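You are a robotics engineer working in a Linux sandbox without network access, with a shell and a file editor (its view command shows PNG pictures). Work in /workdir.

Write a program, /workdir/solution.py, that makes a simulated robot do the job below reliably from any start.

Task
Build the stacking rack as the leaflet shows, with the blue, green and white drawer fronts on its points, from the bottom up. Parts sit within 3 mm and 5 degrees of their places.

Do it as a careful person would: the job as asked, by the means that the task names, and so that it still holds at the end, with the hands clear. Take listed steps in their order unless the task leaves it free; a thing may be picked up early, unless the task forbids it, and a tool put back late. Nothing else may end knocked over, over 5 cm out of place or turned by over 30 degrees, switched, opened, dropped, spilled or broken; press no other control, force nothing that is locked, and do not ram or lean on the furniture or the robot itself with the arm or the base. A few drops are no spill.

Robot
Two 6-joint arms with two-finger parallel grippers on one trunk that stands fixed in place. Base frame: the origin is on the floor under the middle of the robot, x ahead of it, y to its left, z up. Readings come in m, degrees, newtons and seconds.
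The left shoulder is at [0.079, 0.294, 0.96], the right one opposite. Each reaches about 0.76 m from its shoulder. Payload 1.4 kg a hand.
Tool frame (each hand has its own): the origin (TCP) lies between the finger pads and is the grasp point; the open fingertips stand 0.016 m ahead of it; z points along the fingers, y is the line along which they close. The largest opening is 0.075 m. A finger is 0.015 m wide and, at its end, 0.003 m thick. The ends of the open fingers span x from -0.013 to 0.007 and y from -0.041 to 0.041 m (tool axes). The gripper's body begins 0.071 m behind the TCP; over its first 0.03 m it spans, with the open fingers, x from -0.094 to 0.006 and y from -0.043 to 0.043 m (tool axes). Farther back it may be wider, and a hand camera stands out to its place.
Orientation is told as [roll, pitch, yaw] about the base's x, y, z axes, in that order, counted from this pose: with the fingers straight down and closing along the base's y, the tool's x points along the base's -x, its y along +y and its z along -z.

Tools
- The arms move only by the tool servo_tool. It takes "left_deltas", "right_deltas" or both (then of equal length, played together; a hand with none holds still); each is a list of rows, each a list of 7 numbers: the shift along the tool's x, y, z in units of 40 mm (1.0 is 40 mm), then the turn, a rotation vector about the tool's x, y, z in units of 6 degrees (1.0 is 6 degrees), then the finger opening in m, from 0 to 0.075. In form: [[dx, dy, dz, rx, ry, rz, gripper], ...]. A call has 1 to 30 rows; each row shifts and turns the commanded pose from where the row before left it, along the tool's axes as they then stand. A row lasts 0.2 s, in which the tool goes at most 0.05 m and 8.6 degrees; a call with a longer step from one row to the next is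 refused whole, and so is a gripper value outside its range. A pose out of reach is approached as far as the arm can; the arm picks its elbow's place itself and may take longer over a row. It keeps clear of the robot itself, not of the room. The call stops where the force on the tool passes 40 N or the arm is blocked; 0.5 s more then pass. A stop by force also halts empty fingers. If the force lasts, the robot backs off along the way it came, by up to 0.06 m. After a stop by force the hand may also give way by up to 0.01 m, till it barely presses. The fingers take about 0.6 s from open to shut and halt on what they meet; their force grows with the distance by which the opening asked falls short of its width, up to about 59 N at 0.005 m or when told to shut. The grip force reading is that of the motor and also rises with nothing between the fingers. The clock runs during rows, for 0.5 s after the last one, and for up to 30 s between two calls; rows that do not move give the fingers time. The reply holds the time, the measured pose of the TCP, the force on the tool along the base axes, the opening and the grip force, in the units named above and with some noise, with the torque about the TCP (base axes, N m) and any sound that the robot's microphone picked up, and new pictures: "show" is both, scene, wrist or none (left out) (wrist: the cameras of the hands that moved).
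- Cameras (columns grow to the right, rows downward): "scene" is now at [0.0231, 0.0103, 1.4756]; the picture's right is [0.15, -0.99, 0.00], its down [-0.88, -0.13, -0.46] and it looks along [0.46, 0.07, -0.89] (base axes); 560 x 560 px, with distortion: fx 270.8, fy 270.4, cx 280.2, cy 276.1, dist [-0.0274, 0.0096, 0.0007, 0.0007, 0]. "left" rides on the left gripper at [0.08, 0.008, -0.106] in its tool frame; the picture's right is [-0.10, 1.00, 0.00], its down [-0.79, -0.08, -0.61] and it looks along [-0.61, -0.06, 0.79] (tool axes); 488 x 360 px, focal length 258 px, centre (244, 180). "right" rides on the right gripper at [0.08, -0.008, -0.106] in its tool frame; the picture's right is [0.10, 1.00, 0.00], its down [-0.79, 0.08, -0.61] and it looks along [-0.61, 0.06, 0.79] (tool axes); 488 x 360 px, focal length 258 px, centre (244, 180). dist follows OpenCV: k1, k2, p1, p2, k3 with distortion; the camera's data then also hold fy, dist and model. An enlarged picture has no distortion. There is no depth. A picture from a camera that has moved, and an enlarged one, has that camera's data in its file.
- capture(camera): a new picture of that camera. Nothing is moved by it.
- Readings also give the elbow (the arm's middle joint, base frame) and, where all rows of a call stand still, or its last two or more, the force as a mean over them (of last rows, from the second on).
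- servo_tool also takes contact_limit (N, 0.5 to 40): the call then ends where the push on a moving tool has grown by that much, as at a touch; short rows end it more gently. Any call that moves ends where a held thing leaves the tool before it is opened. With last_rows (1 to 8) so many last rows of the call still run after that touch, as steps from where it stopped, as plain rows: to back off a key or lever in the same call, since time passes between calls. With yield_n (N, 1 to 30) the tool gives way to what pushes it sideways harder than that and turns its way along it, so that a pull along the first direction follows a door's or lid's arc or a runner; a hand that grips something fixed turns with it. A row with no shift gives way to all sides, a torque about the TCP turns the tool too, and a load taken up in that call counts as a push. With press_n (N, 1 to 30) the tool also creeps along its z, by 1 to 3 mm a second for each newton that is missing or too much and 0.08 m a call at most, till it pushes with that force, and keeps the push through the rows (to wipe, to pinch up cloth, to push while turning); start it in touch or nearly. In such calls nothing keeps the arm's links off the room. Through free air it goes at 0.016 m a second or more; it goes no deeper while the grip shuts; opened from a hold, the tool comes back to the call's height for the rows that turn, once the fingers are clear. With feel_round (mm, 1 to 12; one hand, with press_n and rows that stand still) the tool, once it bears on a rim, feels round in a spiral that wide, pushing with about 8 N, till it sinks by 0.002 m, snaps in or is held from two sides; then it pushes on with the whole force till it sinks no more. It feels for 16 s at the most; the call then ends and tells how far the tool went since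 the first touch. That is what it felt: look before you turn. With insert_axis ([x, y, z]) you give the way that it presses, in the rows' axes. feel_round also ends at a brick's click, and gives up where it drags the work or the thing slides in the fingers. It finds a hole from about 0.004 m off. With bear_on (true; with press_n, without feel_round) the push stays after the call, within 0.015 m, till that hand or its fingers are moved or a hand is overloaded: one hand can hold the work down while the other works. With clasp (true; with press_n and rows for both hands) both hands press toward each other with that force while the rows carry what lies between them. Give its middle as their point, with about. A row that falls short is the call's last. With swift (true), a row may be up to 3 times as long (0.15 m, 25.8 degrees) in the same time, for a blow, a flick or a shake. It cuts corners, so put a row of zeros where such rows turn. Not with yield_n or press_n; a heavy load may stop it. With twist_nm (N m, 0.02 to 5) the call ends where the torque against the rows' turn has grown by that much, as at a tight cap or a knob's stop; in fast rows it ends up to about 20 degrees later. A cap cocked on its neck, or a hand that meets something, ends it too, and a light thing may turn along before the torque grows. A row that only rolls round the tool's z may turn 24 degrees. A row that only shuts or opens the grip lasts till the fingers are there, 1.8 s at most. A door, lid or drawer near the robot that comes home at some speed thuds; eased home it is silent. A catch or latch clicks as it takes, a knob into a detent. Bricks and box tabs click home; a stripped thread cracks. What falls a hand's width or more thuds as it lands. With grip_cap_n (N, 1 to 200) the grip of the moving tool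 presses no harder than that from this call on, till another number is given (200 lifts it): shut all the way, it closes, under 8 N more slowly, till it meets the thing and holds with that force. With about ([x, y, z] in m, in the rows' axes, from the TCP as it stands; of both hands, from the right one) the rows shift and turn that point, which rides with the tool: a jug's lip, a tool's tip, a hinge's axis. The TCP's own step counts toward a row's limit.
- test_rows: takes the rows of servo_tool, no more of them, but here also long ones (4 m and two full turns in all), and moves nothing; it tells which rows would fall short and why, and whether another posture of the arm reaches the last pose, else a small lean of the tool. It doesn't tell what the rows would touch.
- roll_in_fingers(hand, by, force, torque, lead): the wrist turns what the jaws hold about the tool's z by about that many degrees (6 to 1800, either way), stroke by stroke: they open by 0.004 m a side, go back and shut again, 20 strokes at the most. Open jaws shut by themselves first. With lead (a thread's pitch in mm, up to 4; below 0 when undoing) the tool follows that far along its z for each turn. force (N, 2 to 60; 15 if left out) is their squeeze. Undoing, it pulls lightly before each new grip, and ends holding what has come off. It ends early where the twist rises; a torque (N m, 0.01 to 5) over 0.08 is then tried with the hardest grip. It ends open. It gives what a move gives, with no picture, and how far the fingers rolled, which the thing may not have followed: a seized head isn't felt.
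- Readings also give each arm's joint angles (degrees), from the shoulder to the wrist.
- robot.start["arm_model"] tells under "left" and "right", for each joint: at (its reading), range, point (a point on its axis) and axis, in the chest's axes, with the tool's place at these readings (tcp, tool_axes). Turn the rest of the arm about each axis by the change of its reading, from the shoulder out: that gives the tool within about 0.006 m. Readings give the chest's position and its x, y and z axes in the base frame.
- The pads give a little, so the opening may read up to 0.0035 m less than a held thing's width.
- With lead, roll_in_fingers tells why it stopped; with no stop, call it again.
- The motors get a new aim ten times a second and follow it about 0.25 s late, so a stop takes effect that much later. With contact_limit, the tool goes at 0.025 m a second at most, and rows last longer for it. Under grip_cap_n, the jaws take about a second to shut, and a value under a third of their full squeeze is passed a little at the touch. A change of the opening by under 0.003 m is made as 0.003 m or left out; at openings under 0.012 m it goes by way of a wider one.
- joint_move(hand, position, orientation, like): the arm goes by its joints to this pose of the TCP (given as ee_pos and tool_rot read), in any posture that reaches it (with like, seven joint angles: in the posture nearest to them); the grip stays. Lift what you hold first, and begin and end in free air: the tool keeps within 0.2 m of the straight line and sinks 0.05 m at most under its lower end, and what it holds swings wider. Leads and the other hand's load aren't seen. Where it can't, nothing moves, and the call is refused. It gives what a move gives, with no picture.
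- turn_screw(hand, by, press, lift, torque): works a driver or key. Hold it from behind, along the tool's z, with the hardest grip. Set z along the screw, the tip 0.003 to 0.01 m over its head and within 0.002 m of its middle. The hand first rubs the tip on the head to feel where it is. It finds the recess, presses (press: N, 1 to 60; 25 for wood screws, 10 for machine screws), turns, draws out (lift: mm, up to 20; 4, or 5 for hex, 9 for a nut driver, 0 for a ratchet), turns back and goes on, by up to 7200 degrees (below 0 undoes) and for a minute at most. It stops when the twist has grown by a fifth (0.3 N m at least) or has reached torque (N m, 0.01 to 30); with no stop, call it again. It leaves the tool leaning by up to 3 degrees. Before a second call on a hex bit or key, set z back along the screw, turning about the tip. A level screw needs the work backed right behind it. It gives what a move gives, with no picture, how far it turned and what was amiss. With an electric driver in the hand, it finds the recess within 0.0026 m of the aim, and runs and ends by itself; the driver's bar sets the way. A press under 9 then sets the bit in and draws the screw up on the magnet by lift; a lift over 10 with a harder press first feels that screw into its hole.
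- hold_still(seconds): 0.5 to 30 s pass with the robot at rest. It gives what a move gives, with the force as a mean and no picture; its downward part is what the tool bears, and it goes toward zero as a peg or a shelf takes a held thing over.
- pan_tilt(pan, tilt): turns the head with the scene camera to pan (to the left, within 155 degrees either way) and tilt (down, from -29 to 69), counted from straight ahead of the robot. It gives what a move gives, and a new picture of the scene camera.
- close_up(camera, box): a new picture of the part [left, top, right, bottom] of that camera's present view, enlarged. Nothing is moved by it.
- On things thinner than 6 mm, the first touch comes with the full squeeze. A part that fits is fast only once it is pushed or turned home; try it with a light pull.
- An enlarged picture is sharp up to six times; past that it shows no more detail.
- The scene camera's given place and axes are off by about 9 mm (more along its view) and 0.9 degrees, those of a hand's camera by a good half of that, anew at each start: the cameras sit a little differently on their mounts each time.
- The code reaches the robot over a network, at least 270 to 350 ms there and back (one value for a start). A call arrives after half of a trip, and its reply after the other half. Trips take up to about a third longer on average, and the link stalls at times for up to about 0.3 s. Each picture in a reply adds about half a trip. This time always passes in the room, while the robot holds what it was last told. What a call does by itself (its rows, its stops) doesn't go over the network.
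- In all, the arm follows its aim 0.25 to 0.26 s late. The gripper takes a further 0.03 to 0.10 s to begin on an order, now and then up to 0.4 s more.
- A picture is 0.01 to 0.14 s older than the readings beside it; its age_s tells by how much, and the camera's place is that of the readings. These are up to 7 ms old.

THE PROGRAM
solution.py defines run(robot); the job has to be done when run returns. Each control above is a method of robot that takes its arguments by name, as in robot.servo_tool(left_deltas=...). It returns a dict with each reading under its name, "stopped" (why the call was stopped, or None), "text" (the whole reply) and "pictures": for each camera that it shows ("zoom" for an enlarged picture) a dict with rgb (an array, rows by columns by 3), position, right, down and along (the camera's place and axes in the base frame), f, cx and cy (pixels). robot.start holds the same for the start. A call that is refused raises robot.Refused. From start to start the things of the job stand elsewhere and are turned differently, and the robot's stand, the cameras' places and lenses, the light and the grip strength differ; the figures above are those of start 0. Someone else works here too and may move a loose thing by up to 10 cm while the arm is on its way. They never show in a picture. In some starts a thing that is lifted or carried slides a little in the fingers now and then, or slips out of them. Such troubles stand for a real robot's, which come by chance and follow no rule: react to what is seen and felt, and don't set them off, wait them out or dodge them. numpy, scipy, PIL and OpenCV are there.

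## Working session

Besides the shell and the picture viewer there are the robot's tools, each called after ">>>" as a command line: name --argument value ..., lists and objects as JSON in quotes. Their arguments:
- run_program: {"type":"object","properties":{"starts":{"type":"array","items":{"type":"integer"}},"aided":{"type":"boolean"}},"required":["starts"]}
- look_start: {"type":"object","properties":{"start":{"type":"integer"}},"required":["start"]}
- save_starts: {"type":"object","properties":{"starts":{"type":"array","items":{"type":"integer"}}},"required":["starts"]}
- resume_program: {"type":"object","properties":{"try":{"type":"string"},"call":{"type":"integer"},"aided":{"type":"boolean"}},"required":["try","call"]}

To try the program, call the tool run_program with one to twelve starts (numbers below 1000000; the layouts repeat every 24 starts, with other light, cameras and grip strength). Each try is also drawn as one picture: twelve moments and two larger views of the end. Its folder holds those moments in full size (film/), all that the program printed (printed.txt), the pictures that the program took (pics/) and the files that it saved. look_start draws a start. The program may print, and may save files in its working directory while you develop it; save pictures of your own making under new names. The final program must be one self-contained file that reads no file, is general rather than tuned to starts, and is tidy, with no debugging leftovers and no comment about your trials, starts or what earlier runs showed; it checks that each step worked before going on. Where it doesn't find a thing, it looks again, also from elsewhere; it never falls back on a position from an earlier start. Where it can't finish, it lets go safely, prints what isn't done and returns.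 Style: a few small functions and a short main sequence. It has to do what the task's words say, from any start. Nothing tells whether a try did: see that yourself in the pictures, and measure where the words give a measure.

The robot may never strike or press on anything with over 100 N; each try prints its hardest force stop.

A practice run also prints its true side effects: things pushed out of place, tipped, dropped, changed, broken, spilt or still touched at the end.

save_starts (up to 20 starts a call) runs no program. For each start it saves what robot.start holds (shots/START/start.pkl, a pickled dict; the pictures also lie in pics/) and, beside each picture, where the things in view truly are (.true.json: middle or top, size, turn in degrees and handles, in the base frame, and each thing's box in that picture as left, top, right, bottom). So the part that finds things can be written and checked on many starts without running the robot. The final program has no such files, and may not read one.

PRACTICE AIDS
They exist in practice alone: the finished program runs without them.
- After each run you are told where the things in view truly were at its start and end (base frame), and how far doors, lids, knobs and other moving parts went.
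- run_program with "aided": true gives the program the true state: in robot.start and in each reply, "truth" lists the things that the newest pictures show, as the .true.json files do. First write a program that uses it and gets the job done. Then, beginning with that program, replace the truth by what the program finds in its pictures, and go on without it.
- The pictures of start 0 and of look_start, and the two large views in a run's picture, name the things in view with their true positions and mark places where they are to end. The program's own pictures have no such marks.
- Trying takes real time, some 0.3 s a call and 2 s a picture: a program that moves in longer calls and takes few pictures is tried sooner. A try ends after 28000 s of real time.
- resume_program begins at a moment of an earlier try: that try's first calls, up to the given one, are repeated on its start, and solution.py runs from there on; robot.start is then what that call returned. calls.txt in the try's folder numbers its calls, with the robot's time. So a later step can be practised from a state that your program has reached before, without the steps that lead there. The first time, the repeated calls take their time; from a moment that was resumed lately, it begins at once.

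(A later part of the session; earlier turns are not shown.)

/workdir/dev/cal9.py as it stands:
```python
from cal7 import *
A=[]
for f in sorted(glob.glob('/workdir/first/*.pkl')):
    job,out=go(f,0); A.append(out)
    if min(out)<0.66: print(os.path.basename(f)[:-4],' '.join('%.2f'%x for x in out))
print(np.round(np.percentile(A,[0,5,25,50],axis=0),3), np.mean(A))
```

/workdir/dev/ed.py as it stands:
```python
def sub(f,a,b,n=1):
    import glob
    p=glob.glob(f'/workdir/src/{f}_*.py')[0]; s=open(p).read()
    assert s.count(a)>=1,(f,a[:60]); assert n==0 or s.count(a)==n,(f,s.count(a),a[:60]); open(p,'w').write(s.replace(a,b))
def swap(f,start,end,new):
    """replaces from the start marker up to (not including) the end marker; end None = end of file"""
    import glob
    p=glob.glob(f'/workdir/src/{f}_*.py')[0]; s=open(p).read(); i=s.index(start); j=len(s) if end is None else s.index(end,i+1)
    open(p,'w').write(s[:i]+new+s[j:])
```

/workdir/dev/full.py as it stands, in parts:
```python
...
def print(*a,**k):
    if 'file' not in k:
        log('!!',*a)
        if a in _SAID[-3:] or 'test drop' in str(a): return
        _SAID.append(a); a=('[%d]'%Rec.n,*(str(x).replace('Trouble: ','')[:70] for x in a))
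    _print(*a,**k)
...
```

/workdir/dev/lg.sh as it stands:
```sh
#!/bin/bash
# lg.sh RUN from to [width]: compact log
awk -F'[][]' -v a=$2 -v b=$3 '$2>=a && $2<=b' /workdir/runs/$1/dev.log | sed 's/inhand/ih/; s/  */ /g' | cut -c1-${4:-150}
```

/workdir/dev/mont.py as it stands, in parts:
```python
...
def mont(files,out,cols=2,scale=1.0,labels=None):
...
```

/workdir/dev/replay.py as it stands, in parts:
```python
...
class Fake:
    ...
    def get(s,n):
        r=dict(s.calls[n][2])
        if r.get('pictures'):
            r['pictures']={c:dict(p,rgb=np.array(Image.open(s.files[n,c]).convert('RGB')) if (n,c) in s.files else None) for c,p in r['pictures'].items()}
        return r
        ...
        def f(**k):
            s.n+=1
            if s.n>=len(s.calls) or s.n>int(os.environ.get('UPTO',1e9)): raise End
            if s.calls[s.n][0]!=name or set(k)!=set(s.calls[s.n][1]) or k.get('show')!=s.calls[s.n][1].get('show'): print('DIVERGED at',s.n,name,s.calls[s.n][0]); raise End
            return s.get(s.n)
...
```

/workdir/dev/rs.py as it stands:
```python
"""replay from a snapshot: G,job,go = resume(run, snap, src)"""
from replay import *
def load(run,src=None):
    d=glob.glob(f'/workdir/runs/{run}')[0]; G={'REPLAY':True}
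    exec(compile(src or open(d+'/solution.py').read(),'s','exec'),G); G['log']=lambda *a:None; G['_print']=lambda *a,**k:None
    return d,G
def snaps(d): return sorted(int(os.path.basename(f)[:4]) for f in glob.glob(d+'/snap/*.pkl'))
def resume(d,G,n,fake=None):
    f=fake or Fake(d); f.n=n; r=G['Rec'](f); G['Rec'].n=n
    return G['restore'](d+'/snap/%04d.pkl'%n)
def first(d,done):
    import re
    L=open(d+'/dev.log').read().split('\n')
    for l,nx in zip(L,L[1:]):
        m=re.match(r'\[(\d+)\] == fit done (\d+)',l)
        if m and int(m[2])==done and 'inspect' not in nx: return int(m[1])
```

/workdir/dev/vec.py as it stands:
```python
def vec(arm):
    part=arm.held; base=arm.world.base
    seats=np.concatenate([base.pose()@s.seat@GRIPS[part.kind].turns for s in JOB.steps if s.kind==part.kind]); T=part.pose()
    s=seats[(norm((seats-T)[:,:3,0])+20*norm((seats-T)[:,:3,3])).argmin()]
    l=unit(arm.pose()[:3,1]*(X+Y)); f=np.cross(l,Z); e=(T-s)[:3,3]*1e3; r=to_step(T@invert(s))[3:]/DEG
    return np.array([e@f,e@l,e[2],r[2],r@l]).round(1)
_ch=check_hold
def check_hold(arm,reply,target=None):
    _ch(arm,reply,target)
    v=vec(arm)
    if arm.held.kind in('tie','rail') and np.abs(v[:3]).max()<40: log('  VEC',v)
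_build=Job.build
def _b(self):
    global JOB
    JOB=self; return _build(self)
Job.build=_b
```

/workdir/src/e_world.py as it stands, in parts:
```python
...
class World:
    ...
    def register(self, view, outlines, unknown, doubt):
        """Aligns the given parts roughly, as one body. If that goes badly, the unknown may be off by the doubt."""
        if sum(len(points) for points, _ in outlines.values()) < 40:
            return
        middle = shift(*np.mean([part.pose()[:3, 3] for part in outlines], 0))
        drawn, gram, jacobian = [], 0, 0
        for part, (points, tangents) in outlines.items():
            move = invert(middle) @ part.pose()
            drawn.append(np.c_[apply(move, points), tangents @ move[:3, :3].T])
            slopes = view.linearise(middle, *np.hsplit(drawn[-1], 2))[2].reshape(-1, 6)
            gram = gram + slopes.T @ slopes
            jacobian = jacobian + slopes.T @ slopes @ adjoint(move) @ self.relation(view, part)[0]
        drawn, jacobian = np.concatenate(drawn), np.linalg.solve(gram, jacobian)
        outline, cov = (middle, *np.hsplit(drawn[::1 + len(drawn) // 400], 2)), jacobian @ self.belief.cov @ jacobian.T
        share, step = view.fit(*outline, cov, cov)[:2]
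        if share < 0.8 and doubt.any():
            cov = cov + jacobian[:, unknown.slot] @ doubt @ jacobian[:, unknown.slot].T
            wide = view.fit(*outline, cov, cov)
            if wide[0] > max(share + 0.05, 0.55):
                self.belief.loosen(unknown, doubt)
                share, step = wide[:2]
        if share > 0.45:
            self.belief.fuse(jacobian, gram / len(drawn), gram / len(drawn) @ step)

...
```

```bash
cd /workdir/dev; ./lg.sh 040_start298 440 575 200
```

```text
[440] see cam1.5mm/0.16 ra11:0.95 po16:0.89 gr2:0.94 po14:0.87 po19:0.90 *ra8:0.88 ih [-1.7 0. -0. 0.1 0.1 0.1]
[441] see cam0.5mm/0.13 gr2:0.97 po19:0.79 po14:0.93 po16:0.86 ra11:0.95 *ra8:0.86 ih [-0.6 -0. 0. -0. 0. -0. ]
[441] VEC [-0. 1.6 33.8 0. 0.3]
[441] misfit 1.6 34.1
[442] see cam0.3mm/0.11 gr2:0.96 po19:0.85 po14:0.94 ra11:0.98 po16:0.71 *ra8:0.86 ih [-0.3 -0. 0. 0. 0. -0. ]
[442] VEC [-0.3 0.3 30.2 0. 0.3]
[442] misfit 0.4 30.6
[443] see cam0.2mm/0.05 gr2:0.96 po19:0.82 po14:0.94 ra11:0.97 po16:0.81 *ra8:0.88 ih [-0.2 -0. -0. 0. 0. -0. ]
[443] VEC [-0.1 -1. 30.9 -0.1 0. ]
[443] misfit 1.1 30.9
[444] see cam0.2mm/0.06 gr2:0.95 po19:0.84 po14:0.97 po16:0.71 ra11:0.98 *ra8:0.89 ih [-0.1 0. -0. 0. 0. -0. ]
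[444] VEC [ 0.2 -0. 33.1 -0.1 0. ]
[444] misfit 0.2 33.1
[445] see cam0.2mm/0.04 gr2:0.98 po19:0.82 po14:0.98 ra11:0.97 po16:0.67 *ra8:0.87 ih [-0.1 0. 0. 0. 0. -0. ]
[445] VEC [-0. -0.2 20.5 -0.1 -0.4]
[445] misfit 0.4 20.8
[445] misfit 0.4 20.8
[445] misfit 0.4 20.8
[445] misfit 0.4 20.8
[445] misfit 0.4 20.8
[446] see cam0.3mm/0.05 gr2:0.93 bl1:0.88 po19:0.87 ra11:0.93 po14:0.98 ra9:0.85 *ra8:0.95 ih [ 0.2 0.3 -8.6 -0.1 -6.2 -0.3]
[446] VEC [ 0.2 -0.5 -8.5 -0.4 5.9]
[446] misfit 0.9 -2.0
[446] >> release width 24.9 t=1141
[449] see cam0.5mm/0.08 gr2:0.96 po14:0.88 ra11:0.97 po19:0.97 *ra8:0.89
[449] misfit 0.3 0.0
[449] == fit done 15
[449] >> clasp right ti5 cost 2.0 skew 0 pitch 48 at [ 0.46 -0.05 0.74] grip [-80. 0. 19.] head 0 t=1147
[451] see cam0.8mm/0.12 gr2:0.91 po12:0.85 po19:0.85 bl1:0.91 ba0:0.97 po14:0.96 ra9:0.76 ra10:0.89 ra6:0.95 po17:0.76 ra8:0.85 po15:0.92 *ti5:0.84
[452] see cam0.7mm/0.14 bl1:0.85 po12:0.83 ba0:0.92 gr2:0.80 po17:0.86 ra7:0.95 po15:0.97 ra10:0.84 *ti5:0.83
[456] see cam0.7mm/0.11 bl1:0.89 po12:0.87 ba0:0.95 po17:0.85 gr2:0.85 po19:0.82 po15:0.77 po14:0.95 ra10:0.83 *ti5:0.92 ih [ 1.4 0. -0.6 -0.1 0.3 0. ]
[456] >> tow ra11 [-0.03 -0. ] [-0.08 -0.05 -0. ] t=1164
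[456] >> put ti5 [0.64 0.02 0.77] t=1164
[458] see cam1.8mm/0.21 ra10:0.89 bl1:0.88 po16:0.91 ba0:0.34 gr2:0.90 ra9:0.84 ra11:0.94 po14:0.91 po17:0.88 ra8:0.93 ra6:0.89 po15:0.81 *ti5:0.93 ih [ 0.1 -0. 0. 0.1 0. -0. ]
[459] see cam0.9mm/0.12 ra10:0.90 ra9:0.90 gr2:0.91 po14:0.93 ba0:0.32 bl1:0.75 po17:0.83 po16:0.90 ra6:0.85 po15:0.94 ra8:0.94 *ti5:0.93 ih [ 0. 0. 0.1 0. -0. -0. ]
[459] misfit 1.8 13.8
[460] see cam0.9mm/0.11 ra10:0.85 ra9:0.87 po17:0.86 ba0:0.35 bl1:0.73 po15:0.96 gr2:0.91 po16:0.98 ra6:0.97 *ti5:0.92 ih [ 0. 0. 0. -0.1 -0.1 0. ]
[460] misfit 2.9 -0.1
[463] >> put ti5 [ 0.44 -0.1 0.74] t=1184
[465] see cam1.3mm/0.18 po12:0.90 po19:0.91 ra11:0.61 ra8:0.90 bl1:0.95 ba0:0.94 gr2:0.87 *ti5:0.94 ih [ 3.1 -0. 14.5 0.2 -10.5 0.1]
[466] see cam0.6mm/0.12 po12:0.91 bl1:0.90 ba0:0.93 ra11:0.68 po17:0.86 po19:0.91 *ti5:0.96 ih [ 0.4 0.8 0.6 -0.2 -0.4 0.5]
[466] misfit 2.6 16.9
[467] see cam0.6mm/0.13 po12:0.90 ra11:0.84 bl1:0.85 ba0:0.92 ra9:0.89 po17:0.98 *ti5:0.96 ih [ 0.3 0.2 0.1 -0. -0.1 0.1]
[467] misfit 6.1 3.3
[467] >> release width 22.9 t=1197
[470] see cam1.8mm/0.11 po12:0.91 po19:0.89 ba0:0.95 gr2:0.94 ra10:0.89 ra11:0.47 ra9:0.78 bl1:0.93 *ti5:0.85
[470] == survey done 15
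[477] see cam0.1mm/0.00 ti4:0.92 wh3:0.97 gr2:0.95 ti5:0.96 ra11:0.22 ra8:0.88 po18:0.85 po14:0.75 ba0:0.95 po19:0.85 bl1:0.93 po16:0.80 ra6:0.96 po12:0.79 ra7:0.85 po13:0.79 ra9:0.97 ra10:0.94
[477] == seek done 15
[483] see cam0.6mm/0.35 ti4:0.83 wh3:0.98 po15:0.82 ba0:0.79 ra7:0.82
[489] see cam1.8mm/0.53 wh3:0.99 po14:0.79 ba0:0.96 ra7:0.86 ra6:0.76 po15:0.84 bl1:0.96 ra9:0.65 po17:0.78 gr2:0.96 ti4:0.80 ra10:0.54
[489] >> ADOPT ra11 0.81/18 lean [0.67 0.1 0.74] tilt 2
[489] == fit done 15
[489] misfit 299.7 -164.4
[489] misfit 299.7 -164.4
[490] >> clasp right ra11 cost 1.7 skew 0 pitch 49 at [0.67 0.1 0.74] grip [-53. 0. 19.] head 0 t=1240
[493] see cam3.9mm/0.86 po17:0.90 ra10:0.83 ra9:0.82 po16:0.96 gr2:0.52 bl1:0.65 ba0:0.75 *ra11:0.94
[494] STOP/SOUND stopped in row 10 (right hand): the force on the tool passed its limit at 40 N (the readings are from after the stop); the commanded pose is now the measured one []
[495] !! Trouble: the right arm fell short: stopped in row 10 (right hand): the force on the tool passed its limit at 40 N (the readings are from after the stop); the commanded pose is now the measure
[496] == survey done 15
[504] see cam0.0mm/0.00 ti4:0.92 wh3:0.97 gr2:0.97 ti5:0.96 ra8:0.90 po18:0.83 po14:0.76 ba0:0.94 po19:0.88 bl1:0.92 po16:0.79 ra6:0.97 po12:0.83 ra7:0.86 po13:0.77 ra9:0.97 ra10:0.94 *ra11:0.83
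[504] == fit done 15
[504] misfit 301.6 -168.1
[504] misfit 301.6 -168.1
[504] >> clasp right ra11 cost 2.6 skew 0 pitch 48 at [0.67 0.1 0.74] grip [-53. 0. 19.] head 0 t=0
[507] see cam4.9mm/1.74 po17:0.91 ra10:0.69 ra9:0.78 po16:0.91 gr2:0.50 bl1:0.53 ba0:0.68 *ra11:0.95
[508] see cam2.2mm/0.24 po17:0.90 ra10:0.72 ra9:0.86 ba0:0.43 *ra11:0.90
[509] see cam1.3mm/0.33 po17:0.85 ra10:0.88 ba0:0.37 bl1:0.64 *ra11:0.93
[510] see cam1.3mm/0.30 po17:0.91 ra9:0.71 ra10:0.85 ba0:0.43 bl1:0.39 *ra11:0.90
[511] see cam3.0mm/0.70 po17:0.87 ba0:0.69 ra10:0.62 *ra11:0.93
[511] !! Trouble: the fingers cannot be brought to the rail.
[512] == survey done 15
[520] see cam0.0mm/0.00 ti4:0.92 wh3:0.97 gr2:0.97 ti5:0.96 ra8:0.91 po18:0.84 po14:0.76 ba0:0.95 po19:0.86 bl1:0.92 po16:0.80 ra6:0.97 po12:0.82 ra7:0.86 po13:0.76 ra9:0.97 ra10:0.94 *ra11:0.83
[520] == fit done 15
[520] misfit 299.1 -168.8
[520] misfit 299.1 -168.8
[520] >> clasp right ra11 cost 3.1 skew 0 pitch 47 at [0.67 0.1 0.74] grip [-53. 0. 19.] head 0 t=0
[523] see cam2.3mm/0.55 po17:0.89 ra9:0.84 ra10:0.77 po16:0.99 gr2:0.62 bl1:0.72 *ra11:0.95
[524] see cam2.3mm/1.09 po17:0.85 ra10:0.75 ra9:0.73 ba0:0.49 *ra11:0.94
[525] see cam0.2mm/0.17 po17:0.79 ra10:0.83 ba0:0.56 ra9:0.86 *ra11:0.95
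[526] see cam0.3mm/0.08 po17:0.85 ra10:0.89 ba0:0.58 ra9:0.90 *ra11:0.94
[527] see cam0.6mm/0.11 po17:0.84 ra10:0.82 ba0:0.54 ra9:0.81 *ra11:0.95
[527] !! Trouble: the fingers cannot be brought to the rail.
[528] == survey done 15
[536] see cam0.1mm/0.00 ti4:0.92 wh3:0.97 gr2:0.97 ti5:0.96 ra8:0.91 po18:0.84 po14:0.76 ba0:0.95 po19:0.89 bl1:0.92 po16:0.79 ra6:0.97 po12:0.82 ra7:0.86 po13:0.76 ra9:0.97 ra10:0.94 *ra11:0.86
[536] == fit done 15
[536] misfit 297.8 -168.0
[536] misfit 297.8 -168.0
[536] >> clasp right ra11 cost 2.4 skew 0 pitch 48 at [0.67 0.1 0.74] grip [-53. 0. 19.] head 0 t=0
[539] see cam2.6mm/0.65 po17:0.92 ra9:0.83 ra10:0.78 po16:0.96 bl1:0.57 gr2:0.53 ba0:0.58 *ra11:0.95
[540] see cam0.8mm/0.18 po17:0.88 ra10:0.79 ra9:0.86 ba0:0.58 *ra11:0.93
[541] see cam0.5mm/0.12 po17:0.78 ba0:0.57 bl1:0.84 ra10:0.76 *ra11:0.94
[542] see cam0.4mm/0.07 po17:0.84 ba0:0.62 ra10:0.80 bl1:0.84 *ra11:0.94
[543] see cam0.5mm/0.09 po17:0.85 ba0:0.68 ra10:0.76 bl1:0.76 *ra11:0.93
[543] !! Trouble: the fingers cannot be brought to the rail.
[544] == survey done 15
[552] see cam0.0mm/0.00 ti4:0.92 wh3:0.98 gr2:0.97 ti5:0.96 ra8:0.91 po18:0.84 po14:0.76 ba0:0.95 po19:0.87 bl1:0.91 po16:0.78 ra6:0.97 po12:0.82 ra7:0.86 po13:0.78 ra9:0.97 ra10:0.93 *ra11:0.89
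[552] == fit done 15
[552] misfit 296.9 -167.2
[552] misfit 296.9 -167.2
[552] >> clasp right ra11 cost 3.1 skew 0 pitch 48 at [0.67 0.1 0.74] grip [-76. 0. 19.] head 0 t=0
[555] see cam3.2mm/0.66 po17:0.93 ra9:0.86 po16:0.98 ra10:0.77 gr2:0.80 bl1:0.71 *ra11:0.92
[556] see cam1.2mm/0.11 po17:0.88 ra9:0.89 ba0:0.69 ra10:0.81 *ra11:0.91
[557] see cam1.1mm/0.36 po17:0.92 ra10:0.77 ba0:0.36 ra9:0.90 bl1:0.69 *ra11:0.90
[558] see cam0.7mm/0.11 po17:0.89 ra10:0.84 ra9:0.89 ba0:0.41 bl1:0.73 *ra11:0.92
[559] see cam0.5mm/0.06 po17:0.88 ra10:0.90 ba0:0.51 ra9:0.87 bl1:0.75 *ra11:0.94
[564] see cam0.9mm/0.09 ra10:0.82 po17:0.87 ra9:0.88 ba0:0.49 bl1:0.79 *ra11:0.90 ih [ 0.3 0.4 1.1 -0.5 -0.7 0.4]
[564] >> put ra11 [0.42 0.23 0.91] t=1434
[566] see cam2.9mm/0.64 gr2:0.96 po18:0.92 wh3:0.99 po14:0.87 ra8:0.94 po16:0.97 *ra11:0.84 ih [-0.3 0.1 -0.4 -0.3 0.3 0.1]
[567] see cam1.5mm/0.26 gr2:0.92 po18:0.86 wh3:1.00 bl1:0.90 ra8:0.96 po16:0.96 ra6:0.91 po14:0.87 *ra11:0.85 ih [-0.1 0.1 -0.2 -0.1 0.2 0.1]
[567] VEC [ 0.9 -0.5 30. 0.1 0.4]
[567] misfit 1.1 30.4
[568] see cam0.2mm/0.04 gr2:0.92 po18:0.84 wh3:1.00 ra8:0.95 po16:0.95 bl1:0.85 po14:0.88 ra6:0.86 *ra11:0.89 ih [-0.2 0.1 -0. -0. 0.1 0.1]
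[568] VEC [-0.9 0.6 32.8 0.2 0.3]
[568] misfit 1.1 33.1
[569] see cam0.5mm/0.11 gr2:0.92 bl1:0.90 po18:0.86 wh3:0.98 ra8:0.97 po16:0.96 ra6:0.95 ra9:0.88 *ra11:0.86 ih [-0.1 -0. 0.1 -0. 0. -0. ]
[569] VEC [-1.2 -0.2 15.2 0. 0.2]
[569] misfit 1.2 15.5
[569] misfit 1.2 15.5
[569] misfit 1.2 15.5
[569] misfit 1.2 15.5
[569] misfit 1.2 15.5
[570] see cam0.4mm/0.08 gr2:0.91 bl1:0.90 po18:0.88 wh3:0.98 ra8:0.91 ra6:0.86 po16:0.97 ra9:0.98 *ra11:0.90 ih [ 0.1 -0.1 -0. 0. 0.1 -0. ]
[570] VEC [ 0. 0.2 0.7 -0. -0.4]
[570] misfit 0.3 1.1
[570] >> release width 24.6 t=1453
[573] see cam1.2mm/0.19 gr2:0.96 ra8:0.91 wh3:1.00 po18:0.91 po16:0.96 *ra11:0.89
[573] misfit 0.2 0.4
[573] == fit done 16
[573] == inspect done 16
[573] FRONT wrist gr2 [-1.2 -0. ] true [-1.4 -0.4]
[573] == survey done 16
```

```bash
cd /workdir/dev; SC=1.2 COLS=3 RAW=1 python3 rv.py 040_start298 458 460 477 493 508 541; cat ../src/h_plan.py
```

```text
DIVERGED at 468 servo_tool servo_tool


# ---------------------------------------------------------------- grips

GAPE = 14 * MM      # how much wider than a part the fingers open
TIGHT = 2.5         # the cost of a grip that may well fail
ASIDE = 4.0         # the cost of having to put a part aside; an easy grip costs about 0.3
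RELAY = 5.5         # the cost of laying a part down and taking it anew


class Grips:
    """Ways to hold a kind of part, as tool poses in its axes.

    A grip may come in askew, from its entry pose; the jaws then swing the part square.
    A blind grip will not do for seating the part, since the camera would not see the pins.
    Grips for a fallen part go in and out along the fingers. They come with rests: pairs of a pose in which
    the part can be let go, and the one into which it then drops.
    """

    def __init__(self, kind, symmetry, rows, rests=None):
        self.shape, self.turns = SHAPES[kind], turn(2, np.arange(symmetry) * 2 * np.pi / symmetry)
        self.rests = rests
        own = Solids([(self.shape, np.eye(4))])
        clear = [row for row in rows if (own.distance(apply(row[0], HAND[:, :3]), 0.05) > HAND[:, 3] + 5 * MM).all()]
        self.poses, self.swings, self.widths, self.spans, self.costs, self.blind = map(np.array, zip(*clear or rows))
        self.entries = self.swings[:, -1] @ self.poses


def grip_row(x, y, floor, heading, pitch, width, cost=0.0, by_tip=False, skew=0, back=0, blind=False):
    """A grip at (x, y) with the fingertips at the floor's height, or drawn back from there along the fingers.

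    With by_tip the fingertips are at (x, y), and not the TCP.
    """
    tool = turn(1, np.pi - pitch * DEG)
    tips = apply(tool, np.array([[6.5, 0, 16], [-5, 0, 16], [0, 0, 16]]))
    lead = by_tip * tips[0 if pitch > 15 else 2, 0]
    pose = shift(x * MM, y * MM, (floor - tips[:, 2].min()) * MM) @ turn(2, heading * DEG) @ shift(-lead * MM) @ tool
    swing = shift(x * MM) @ turn(2, np.linspace(0, skew, 4) * DEG) @ shift(-x * MM)
    span = width / np.cos(skew * DEG) + 30 * abs(np.tan(skew * DEG))
    cost += 0.6 * ((pitch - 15) / 40) ** 2 + abs(skew) / 30
    return pose @ shift(z=-back * MM), swing, width * MM, span * MM, cost, blind


def fallen_rows(rest, places, floor, width, cost, skews=(0,)):
    """Grips from above, from either end, on a part that lies tipped over. The cost depends on the lean along it."""
    rows = [grip_row(x, 0, floor, heading, pitch, width, cost(pitch if heading else -pitch) + (x / 70) ** 2, True, skew)
            for x in places for heading in (0, 180) for pitch in (-42, -32, -15, 0, 15, 30, 42, 54)
            for skew in skews if pitch > 20 or not skew]
    return [(invert(rest) @ pose, invert(rest) @ swing @ rest, *others) for pose, swing, *others in rows]


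PITCHES = (-40, -25, -10, 0, 10, 18, 26, 34, 42, 48, 54)
GRIPS = {
    'base': Grips('base', 2, [grip_row(x, y, 24, heading, pitch, 10) for x, y in PINS[:2]
                              for heading in range(0, 360, 20) for pitch in (0, 15, 30, 42, 50)]),
    'rail': Grips('rail', 2, [*(grip_row(x, 0, 3, 0, pitch, 26, (x / 50) ** 2, True)
                                for x in (-68, -45, -20, 0, 20, 45) for pitch in PITCHES),
                              *(grip_row(x, 0, 3, 0, pitch, 26, (x / 50) ** 2, True, skew)
                                for x in (-58, -30, 0) for pitch in PITCHES[5:-1] for skew in (-35, -20, 20, 35))]),
    'tie': Grips('tie', 2, [grip_row(x, 0, 6.5, 0, pitch, 25, ((x + 32) / 25) ** 2 + (pitch / 45) ** 2, True,
                                     blind=x > -20 or pitch < 10)
                            for x in (-70, -45, -32, -12, 12) for pitch in PITCHES]),
    'post': Grips('post', 24, [*(grip_row(0, 0, 35, 0, pitch, 22) for pitch in PITCHES),
                               *(grip_row(0, 0, 35, 0, pitch, 22, 1.5, back=11) for pitch in (-42, -36, 54, 60))]),
    'front': Grips('front', 2, [grip_row(0, 0, 22, heading, pitch, 22,
                                         abs(np.cos(heading * DEG)) ** 0.5 * (pitch / 32) ** 2)
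                                for heading in range(0, 180, 15) for pitch in PITCHES[2:]]),
}
RAKES = Grips('tie', 2, [grip_row(-72, 0, 3, 0, pitch, 25, 0, True) for pitch in PITCHES[5:]])
PRESSES = Grips('tie', 2, [grip_row(x, 0, 12, heading, pitch, 0, abs(x) / 30, True)
                           for x in (0, -20) for heading in range(0, 180, 30) for pitch in PITCHES[3:-1]])
# A rail or tie is righted by taking it by its faces and letting it go tilted so far that it drops on its bottom.
FALLEN = {
    'rail': Grips('rail', 2, [*fallen_rows(TIPPED['rail'][0], (-60, 0, 60), 16, 12, lambda _: 0),
                              *fallen_rows(TIPPED['rail'][2], (-60, 0, 60), 4, 27, lambda _: RELAY),
                              *fallen_rows(TIPPED['rail'][4], (-60, 0, 60), 13, 26, lambda _: RELAY)],
                  [(tipped(0, 45, 6, 13.5), np.eye(4)), *((tipped(0, angle, 6, height), TIPPED['rail'][2])
                                                        for angle, height in ((138.5, 13), (165, 16)))]),
    'tie': Grips('tie', 2, fallen_rows(TIPPED['tie'][0], (-70, -35, 0, 35, 70), 15.5, 12, lambda _: 0),
                 [(tipped(0, 45, 6, 13), np.eye(4))]),
    'post': Grips('post', 24, [*fallen_rows(TIPPED['post'][0], (-22, 20), 3.5, 22, lambda lean: RELAY * (lean < 30)),
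                               *fallen_rows(TIPPED['post'][0], (0,), 3.5, 22, lambda lean: RELAY * (lean < 30),
                                            skews=(-40, 0, 40)),
                               *fallen_rows(TIPPED['post'][0], (48,), 5, 10, lambda lean: RELAY)],
                  [(rest, rest) for rest in (np.eye(4), TIPPED['post'][0])]),
}


def grips_for(part):
    return FALLEN[part.kind] if part.tipped() and part.kind in FALLEN else GRIPS[part.kind]


class Scene:
    """What has to be kept clear of: fixed things, and parts that can be put aside at a cost."""

    def __init__(self, world, fixed, movable=()):
        self.world, self.placed, self.fixed = world, fixed, Solids(fixed)
        self.movable = {part: Solids([part.placed()]) for part in movable}

    def gaps(self, balls):
        return {part: solids.distance(balls[..., :3], 0.07) - balls[..., 3] for part, solids in self.movable.items()}

    def blockers(self, balls):
        return [part for part, gaps in self.gaps(balls).items() if gaps.min() <= 0]

    def arm_cost(self, balls):
        """A cost for each set of balls that grows as things come near; infinite if a fixed thing is in the way."""
        def nearness(gaps):
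            cost = 12 * (balls[..., 3] * np.clip(1 - gaps / (16 * MM), 0, 1) ** 3).sum(-1)
            return np.where(gaps.min(-1) > 0, np.minimum(cost, ASIDE - 1), np.inf)

        return (nearness(self.world.clearance(balls, self.fixed))
                + sum(np.minimum(nearness(gaps), ASIDE) for gaps in self.gaps(balls).values()))

    def ground_cost(self, balls):
        """The same for a part that slides over the table."""
        edge = np.minimum(self.world.inland[cells(balls)], self.world.leeway[cells(balls)])
        free = (np.minimum(edge, self.fixed.distance(balls[..., :3], 0.07)) > balls[..., 3]).all(-1)
        return np.where(free, 0, np.inf) + sum(ASIDE * (gaps.min(-1) <= 0) for gaps in self.gaps(balls).values())


def ground(shape, poses, margin):
    """Balls that cover the ground under a run of poses."""
    balls = place_balls(poses, shape.ground + [0, 0, 0, margin])
    return balls.reshape(balls.shape[:-3] + (-1, 4))


def posture_cost(arm, tools, rise):
    """Joint angles for the tool poses, and a cost that grows near the limits, there or the rise higher."""
    q = arm.joints(tools)
    room = np.minimum(arm.room(q), arm.room(arm.joints(shift(z=rise) @ tools)) + 2 * DEG)
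    return q, np.where(room > 4 * DEG, 2 * np.exp(-np.abs(room) / (6 * DEG)), np.inf)


def grip_costs(arms, grips, pose, scene=None, taking=False, useful=None, rise=0.02, gape=GAPE):
    """How awkward each arm, turn of the part and grip is at the pose; infinite where it can't be."""
    poses = pose[..., None, :, :] @ grips.turns
    costs = np.full(pose.shape[:-2] + (len(arms), len(grips.turns), len(grips.poses)), np.inf)
    for i, arm in enumerate(arms):
        chosen = np.flatnonzero(np.isfinite(grips.costs if useful is None else useful[i]))
        tools = poses[..., None, :, :] @ (grips.entries if taking else grips.poses)[chosen]
        q, cost = posture_cost(arm, tools, rise)
        openings = (grips.spans if taking else grips.widths)[chosen] + gape
        for opening in np.unique(openings) if scene else ():
            these = np.isfinite(cost) & (openings == opening)
            if these.any():
                cost[these] += scene.arm_cost(arm.space(q[these], opening))
        costs[..., i, :, :][..., chosen] = cost + taking * grips.costs[chosen]
    askew = grips.spans > grips.widths
    if scene and taking and askew.any():
        swung = poses[:, None, None] @ grips.swings[askew, 1:]
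        costs[..., askew] += scene.ground_cost(ground(grips.shape, swung, 5 * MM))
    return costs


def cheapest(costs):
    return np.unravel_index(np.argmin(costs), costs.shape)


# ---------------------------------------------------------------- the leaflet

class Descent:
    """How a part is lowered onto a seat (mm).

    It is lined up above the seat to within a tolerance, let go at the drop's height after a push beyond it,
    and has arrived if it is lower than a limit and nearer than the slack. Threading has two heights: the aim
    at which the part bears lightly on its pins, and the one under which they have entered.
    """

    def __init__(self, above, tolerance, push, limit, slack=9.0, drop=0, sight=30, gape=GAPE,
                 pinned=False, threading=()):
        self.above, self.tolerance, self.push, self.limit = above * MM, tolerance * MM, push * MM, limit * MM
        self.slack, self.drop, self.gape, self.pinned = slack * MM, drop * MM, gape, pinned
        self.rise, self.sight = self.above - self.drop + 8 * MM, self.above + sight * MM
        self.threading = [height * MM for height in threading]


DESCENTS = {'rail': Descent(34, 1.4, 2.5, 22, pinned=True, threading=(19, 24.5)),
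            'tie': Descent(22, 1.2, 2, 11.7, 6, drop=13, sight=10, gape=-5 * MM, pinned=True, threading=(10.5, 11.7)),
            'post': Descent(22, 1.4, 2.5, 10, pinned=True),
            'front': Descent(7, 1.3, 2, 4, 2), 'covered': Descent(7, 1.3, 2, 4, 2, sight=8),
            'table': Descent(18, 4, 4, 8, 14), 'hook': Descent(12, 2, 2.5, 4.5)}


class Step:
    """One part's seat in the base's axes, and the part that is in it."""

    def __init__(self, name, x, y, z, heading=0):
        self.name, self.kind = name, name.split()[-1]
        self.seat, self.descent = shift(x * MM, y * MM, z * MM) @ turn(2, heading * DEG), DESCENTS[self.kind]
        self.part, self.tries, self.presses = None, 0, 0

    def done(self):
        return bool(self.part and self.part.step is self)

    def offset(self):
        """How far its part is off the seat; a front's turn counts, too."""
        pose = invert(self.seat) @ self.part.local
        return max(norm(pose[:3, 3]), 0.035 * abs(pose[1, 0]) * (self.kind == 'front'))


def leaflet():
    """The steps in the leaflet's order, in groups whose own order is free.

    A front is also in the two groups after it, since the work on those may shift it.
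    """
    groups, below = [], []
    for name, z in zip(FRONTS, (20, 94, 168)):
        front = Step(name, 0, 0, z + 22)
        groups += [[*below, *(Step('rail', x, 0, z, 90) for x in (-85, 85))], [front],
                   [front, *(Step('post', x, y, z + 12) for x, y in PINS)]]
        below = [front]
    groups[-1][1:] = [Step('tie', 0, y, 180) for y in (-64, 64)]
    return groups


# ---------------------------------------------------------------- plans

class Hold:
    """One arm and one grip: the cheapest in a table of costs by arm, turn of the part and grip."""

    def __init__(self, arms, grips, costs):
        self.side, twist, self.row = cheapest(costs)
        self.arm, self.grips, self.cost = arms[self.side], grips, costs.min()
        self.turn, self.width, self.span = grips.turns[twist], grips.widths[self.row], grips.spans[self.row]
        self.pose, self.entry = self.turn @ grips.poses[self.row], self.turn @ grips.entries[self.row]

    def only(self, costs):
        """The table with nothing left in it but this arm and grip."""
        kept = np.full_like(costs, np.inf)
        kept[self.side, :, self.row] = costs[self.side, :, self.row]
        return kept

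    def space(self, poses, gape=GAPE):
        """What the arm takes up when it holds the part at the poses."""
        return self.arm.space(self.arm.joints(poses @ self.pose), self.width + gape).reshape(-1, 4)

    def entry_space(self, pose):
        """What the arm and the swinging part take up as the part is gripped."""
        swing = ground(self.grips.shape, pose @ self.turn @ self.grips.swings[self.row, 1:], 5 * MM)
        return np.r_[self.arm.space(self.arm.joints(pose @ self.entry), self.span + GAPE),
                     swing if self.span > self.width else NO_BALLS]


# A way to rake a rail. With a use, the tie first has to be laid so that it can be taken for that.
Pull = collections.namedtuple('Pull', 'cost rail point heading way tie hold space use', defaults=[None] * 8)


def free_spots(world, shape, rest, solids, avoid, random):
    """Poses on the table that are clear of the solids and of the balls to avoid, and the gap around each."""
    x, y, heading = random.uniform((0.2, -0.7, 0), (0.7, 0.95, 2 * np.pi), (int(3000 * len(shape.ground) ** 0.7), 3)).T
    spots = world.table.pose() @ shift(x, y) @ turn(2, heading) @ rest
    balls = place_balls(spots, shape.ground)
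    edge = np.minimum(world.inland[cells(balls)], world.leeway[cells(balls)]) - 10 * MM
    gaps = (np.minimum(edge, solids.distance(balls[..., :3], 0.07)) - balls[..., 3]).min(1)
    top = world.table.pose()[2, 3] + shape.edges[:, 2].max()
    for ball in avoid[avoid[:, 2] - avoid[:, 3] < top + 10 * MM]:
        near = np.flatnonzero((gaps > 0) & (norm(spots[:, :2, 3] - ball[:2]) < 0.2))
        across = np.maximum(norm(balls[near, :, :2] - ball[:2]) - balls[near, :, 3], 0).min(1)
        gaps[near] = np.minimum(gaps[near], np.hypot(across, max(ball[2] - top, 0)) - ball[3] + 4 * MM)
    kept = np.flatnonzero(gaps > 12 * MM)[:500]
    return spots[kept], gaps[kept]


def trail(pose, point, ways, slowness):
    """Poses through which a part swings into line as it is pulled along each way by one of its points."""
    ways = ways[..., None, :] * np.linspace(0, 1, 9)[:, None]
    first = bearing(-pose[:3, :2] @ point) - bearing(-ways[..., -1:, :])
    lag = np.tan(first / 2)
    angles = 2 * (np.arctan(lag * np.exp(-norm(ways) / slowness)) - np.arctan(lag))
    return shift(ways[..., 0], ways[..., 1]) @ pose @ shift(*point) @ turn(2, angles) @ shift(*-point)


def hook_pose(rail, point, heading):
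    """A tie's pose, sloping down along the heading, with its far hole on the rail's point."""
    return upright(rail @ shift(*point, 16 * MM)) @ turn(2, heading) @ turn(1, 10 * DEG) @ shift(-85 * MM)
```

View /workdir/v/a.png

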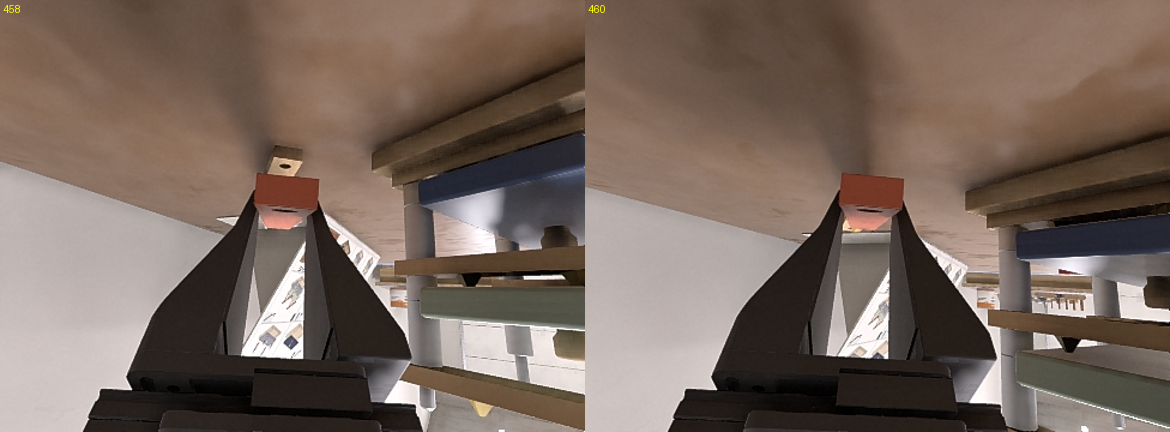

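```bash
cd /workdir/dev; cat > t9.py <<'E'
from rs import *
d=glob.glob('/workdir/runs/'+sys.argv[1])[0]; f=Fake(d); side=sys.argv[4]
ims=[];lab=[]
for n in range(int(sys.argv[2]),int(sys.argv[3])):
    name,k,r=f.calls[n]
    if name in('servo_tool','joint_move'):
        print(n,name[:5],len(k.get(side+'_deltas',[])),np.array(r[side+'_ee_pos']).round(3),r[side+'_tool_rot'],'F',r[side+'_force'],'q',r[side+'_joint angles'],r['stopped'] and 'STOP')
    if side in (r.get('pictures') or {}): ims.append(f.get(n)['pictures'][side]['rgb']); lab.append(n)
mont(ims[:6],'/workdir/v/a.png',3,1,lab[:6])
E
python3 t9.py 040_start298 490 528 right; python3 t9.py 040_start298 553 565 right >/tmp/x; cat /tmp/x; python3 t9.py 040_start298 490 528 right > /dev/null
```

```text
490 servo 0 [ 0.058 -0.59   1.084] [-0.3, -19.8, -89.8] F [0.0, 0.2, -0.1] q [-90.4, -0.2, 0.0, 80.5, 79.9, 90.1, -0.5] None
491 servo 30 [ 0.655 -0.347  0.967] [2.9, -44.3, 4.0] F [-5.5, 0.3, -2.1] q [-6.8, 47.3, 0.0, 49.4, 39.9, 79.6, -7.8] None
492 servo 15 [0.631 0.082 0.846] [-1.0, -54.4, 50.4] F [-3.6, -1.9, 0.6] q [31.0, 71.9, 0.0, 36.2, 18.8, 75.3, -11.5] None
493 servo 1 [0.632 0.081 0.851] [-1.2, -54.8, 50.4] F [-4.1, -2.2, 0.9] q [30.8, 71.7, 0.0, 35.7, 19.2, 75.3, -11.5] None
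494 servo 10 [0.632 0.076 0.781] [3.5, -51.3, 46.0] F [8.1, 4.9, -2.6] q [30.2, 81.4, 0.0, 29.9, 19.1, 74.2, -10.2] STOP
495 joint 0 [0.634 0.077 0.788] [3.1, -52.1, 46.4] F [-8.8, -4.6, 2.9] q [30.2, 80.8, 0.0, 29.8, 18.9, 74.3, -10.2] None
496 servo 8 [0.632 0.077 0.827] [2.6, -53.8, 47.1] F [4.0, 3.1, -0.7] q [30.2, 74.0, 0.0, 35.8, 18.1, 73.9, -10.3] None
497 servo 30 [ 0.36  -0.637  1.044] [3.8, -31.4, -45.7] F [-0.3, -0.8, 0.1] q [-50.3, 22.8, 0.0, 65.2, 61.0, 83.9, -3.9] None
498 servo 15 [ 0.06  -0.592  1.083] [0.1, -19.8, -89.5] F [0.1, -1.7, 0.0] q [-90.1, 0.1, 0.0, 80.4, 79.7, 89.7, -0.5] None
505 servo 30 [ 0.653 -0.346  0.983] [4.7, -45.4, 2.3] F [-10.5, 1.5, -3.2] q [-7.1, 45.8, 0.0, 49.1, 40.7, 78.6, -6.8] None
506 servo 16 [0.632 0.079 0.848] [3.3, -54.4, 46.3] F [-3.2, -1.5, 0.4] q [30.2, 72.5, 0.0, 34.6, 20.1, 73.7, -9.6] None
507 servo 1 [0.632 0.079 0.848] [3.3, -54.4, 46.3] F [-3.0, -1.4, 0.0] q [30.2, 72.5, 0.0, 34.6, 20.1, 73.7, -9.6] None
508 servo 10 [0.638 0.081 0.804] [2.6, -53.8, 46.4] F [-2.0, -1.1, 0.8] q [30.4, 79.8, 0.0, 29.3, 18.5, 74.5, -9.7] None
509 servo 9 [0.628 0.077 0.783] [3.1, -50.9, 46.8] F [-21.6, -12.3, 0.4] q [30.4, 80.6, 0.0, 30.6, 19.7, 74.3, -10.6] None
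510 servo 10 [0.64  0.085 0.813] [0.8, -54.7, 47.3] F [-2.0, -1.1, 0.5] q [30.8, 79.4, 0.0, 28.8, 18.3, 75.8, -9.7] None
511 servo 9 [0.63  0.079 0.784] [3.1, -51.1, 45.4] F [-3.8, -2.9, -1.1] q [30.7, 81.1, 0.0, 29.7, 19.6, 75.6, -9.4] None
512 servo 8 [0.625 0.078 0.801] [3.3, -50.3, 45.3] F [-20.1, -11.9, -1.5] q [30.9, 78.6, 0.0, 30.4, 22.2, 75.8, -9.4] None
513 servo 30 [ 0.376 -0.635  1.038] [4.8, -30.6, -47.6] F [3.7, -3.7, 1.6] q [-48.5, 25.3, 0.0, 62.9, 61.2, 84.8, -0.8] None
514 servo 15 [ 0.076 -0.579  1.09 ] [1.7, -19.2, -90.3] F [0.1, -1.9, 1.6] q [-87.5, -1.4, 0.0, 79.9, 82.2, 89.3, 2.7] None
521 servo 30 [ 0.674 -0.303  0.988] [5.5, -47.0, 3.1] F [-9.1, 0.4, -4.7] q [-2.6, 51.2, 0.0, 39.1, 43.2, 80.4, -3.9] None
522 servo 15 [0.637 0.087 0.856] [0.4, -55.3, 46.9] F [8.9, 6.0, -0.9] q [31.3, 74.4, 0.0, 29.6, 21.7, 76.8, -9.0] None
523 servo 1 [0.636 0.087 0.854] [0.5, -55.1, 46.8] F [3.7, 3.2, 0.2] q [31.3, 74.5, 0.0, 29.8, 21.7, 76.8, -9.0] None
524 servo 10 [0.636 0.088 0.809] [1.4, -54.0, 46.0] F [-12.6, -7.3, -0.2] q [31.4, 79.2, 0.0, 29.5, 18.3, 76.8, -8.8] None
525 servo 9 [0.636 0.087 0.803] [2.1, -53.8, 45.2] F [-5.2, -2.2, 0.5] q [31.3, 80.2, 0.0, 28.8, 18.4, 76.7, -8.4] None
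526 servo 9 [0.635 0.088 0.8  ] [2.1, -53.6, 45.4] F [-14.1, -8.5, 0.3] q [31.4, 80.1, 0.0, 29.6, 17.8, 76.6, -8.5] None
527 servo 9 [0.636 0.09  0.806] [1.8, -54.3, 45.9] F [-4.5, -2.5, 0.7] q [31.5, 80.0, 0.0, 29.0, 17.9, 76.6, -8.6] None
553 servo 30 [ 0.662 -0.281  0.965] [4.5, -45.9, 5.9] F [7.9, -0.2, 2.2] q [-0.4, 46.5, 0.0, 52.4, 35.8, 81.0, -4.4] None
554 servo 13 [0.632 0.079 0.856] [-0.9, -55.1, 47.0] F [6.1, 3.0, 0.7] q [31.3, 69.0, 0.0, 40.1, 16.7, 78.0, -9.1] None
555 servo 1 [0.632 0.079 0.856] [-0.9, -55.0, 47.0] F [4.8, 3.3, 1.1] q [31.3, 69.0, 0.0, 40.1, 16.7, 78.0, -9.1] None
556 servo 11 [0.635 0.079 0.804] [0.2, -55.2, 46.7] F [-1.4, -2.1, 0.3] q [30.8, 74.3, 0.0, 41.4, 10.1, 76.8, -9.2] None
557 servo 9 [0.616 0.066 0.804] [1.3, -53.6, 45.7] F [-1.5, -0.6, 0.5] q [30.6, 67.4, 0.0, 54.5, 5.7, 76.7, -9.2] None
558 servo 9 [0.615 0.065 0.803] [1.7, -53.3, 45.9] F [0.7, 0.7, 1.4] q [30.5, 67.3, 0.0, 54.6, 6.1, 76.1, -9.4] None
559 servo 9 [0.615 0.064 0.801] [1.4, -52.7, 46.0] F [3.1, 1.9, -0.7] q [30.4, 67.7, 0.0, 53.8, 7.0, 76.3, -9.7] None
560 servo 5 [0.617 0.065 0.781] [1.6, -53.4, 45.9] F [-2.0, -1.0, 0.9] q [30.4, 70.2, 0.0, 54.2, 3.6, 76.1, -9.5] None
561 servo 2 [0.616 0.065 0.777] [1.6, -53.3, 45.9] F [-0.8, -0.7, 0.7] q [30.4, 70.5, 0.0, 54.2, 3.3, 76.1, -9.5] None
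562 servo 3 [0.617 0.065 0.777] [1.7, -53.2, 45.7] F [2.6, 1.4, 0.1] q [30.4, 71.0, 0.0, 53.4, 3.8, 76.1, -9.4] None
563 servo 8 [0.615 0.064 0.809] [2.1, -52.6, 45.5] F [4.9, 3.1, -1.4] q [30.4, 67.1, 0.0, 53.2, 8.4, 76.0, -9.4] None
564 servo 1 [0.615 0.063 0.808] [2.0, -52.6, 45.5] F [-0.2, -0.4, -0.5] q [30.4, 67.1, 0.0, 53.3, 8.4, 76.0, -9.4] None
```

View /workdir/v/a.png

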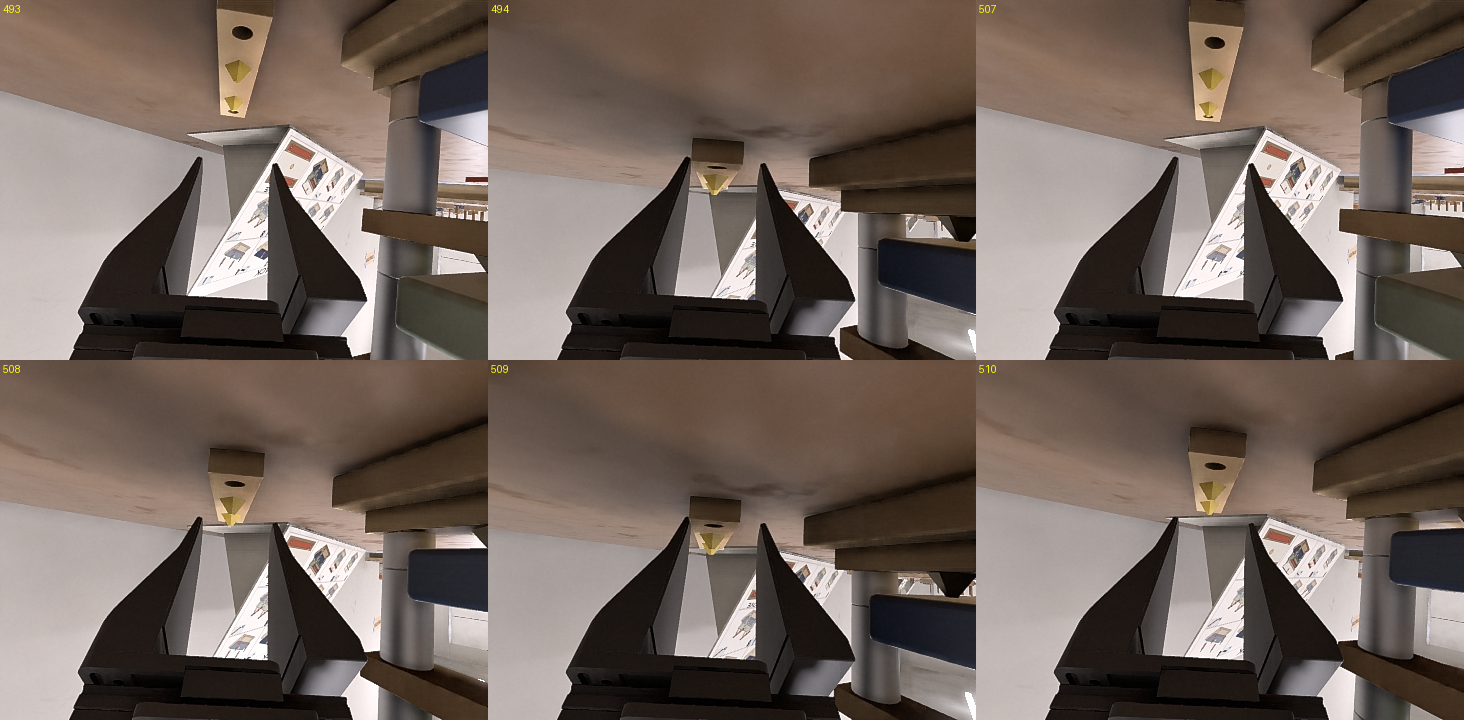

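```bash
cd /workdir/dev; cat > /tmp/e.py <<'E'
from ed import *
sub('e',"np.concatenate(drawn), np.linalg.solve(gram, jacobian)","np.concatenate(drawn), np.linalg.lstsq(gram, jacobian, rcond=1e-8)[0]")
E
PYTHONPATH=. python3 /tmp/e.py; python3 lint.py; python3 cal9.py; python3 build.py hooks.py full.py vec.py
```

```text
lines 2205 over120 []
unused top ['run']
unused methods []
unused attrs []
long route 28
[[0.7  0.8  0.81 0.76 0.79 0.76 0.68 0.89 0.84 0.76]
 [0.75 0.8  0.83 0.82 0.81 0.77 0.74 0.92 0.85 0.78]
 [0.81 0.84 0.85 0.85 0.83 0.82 0.79 0.93 0.88 0.81]
 [0.83 0.86 0.88 0.88 0.86 0.85 0.83 0.94 0.9  0.84]] 0.8663514387680123
```

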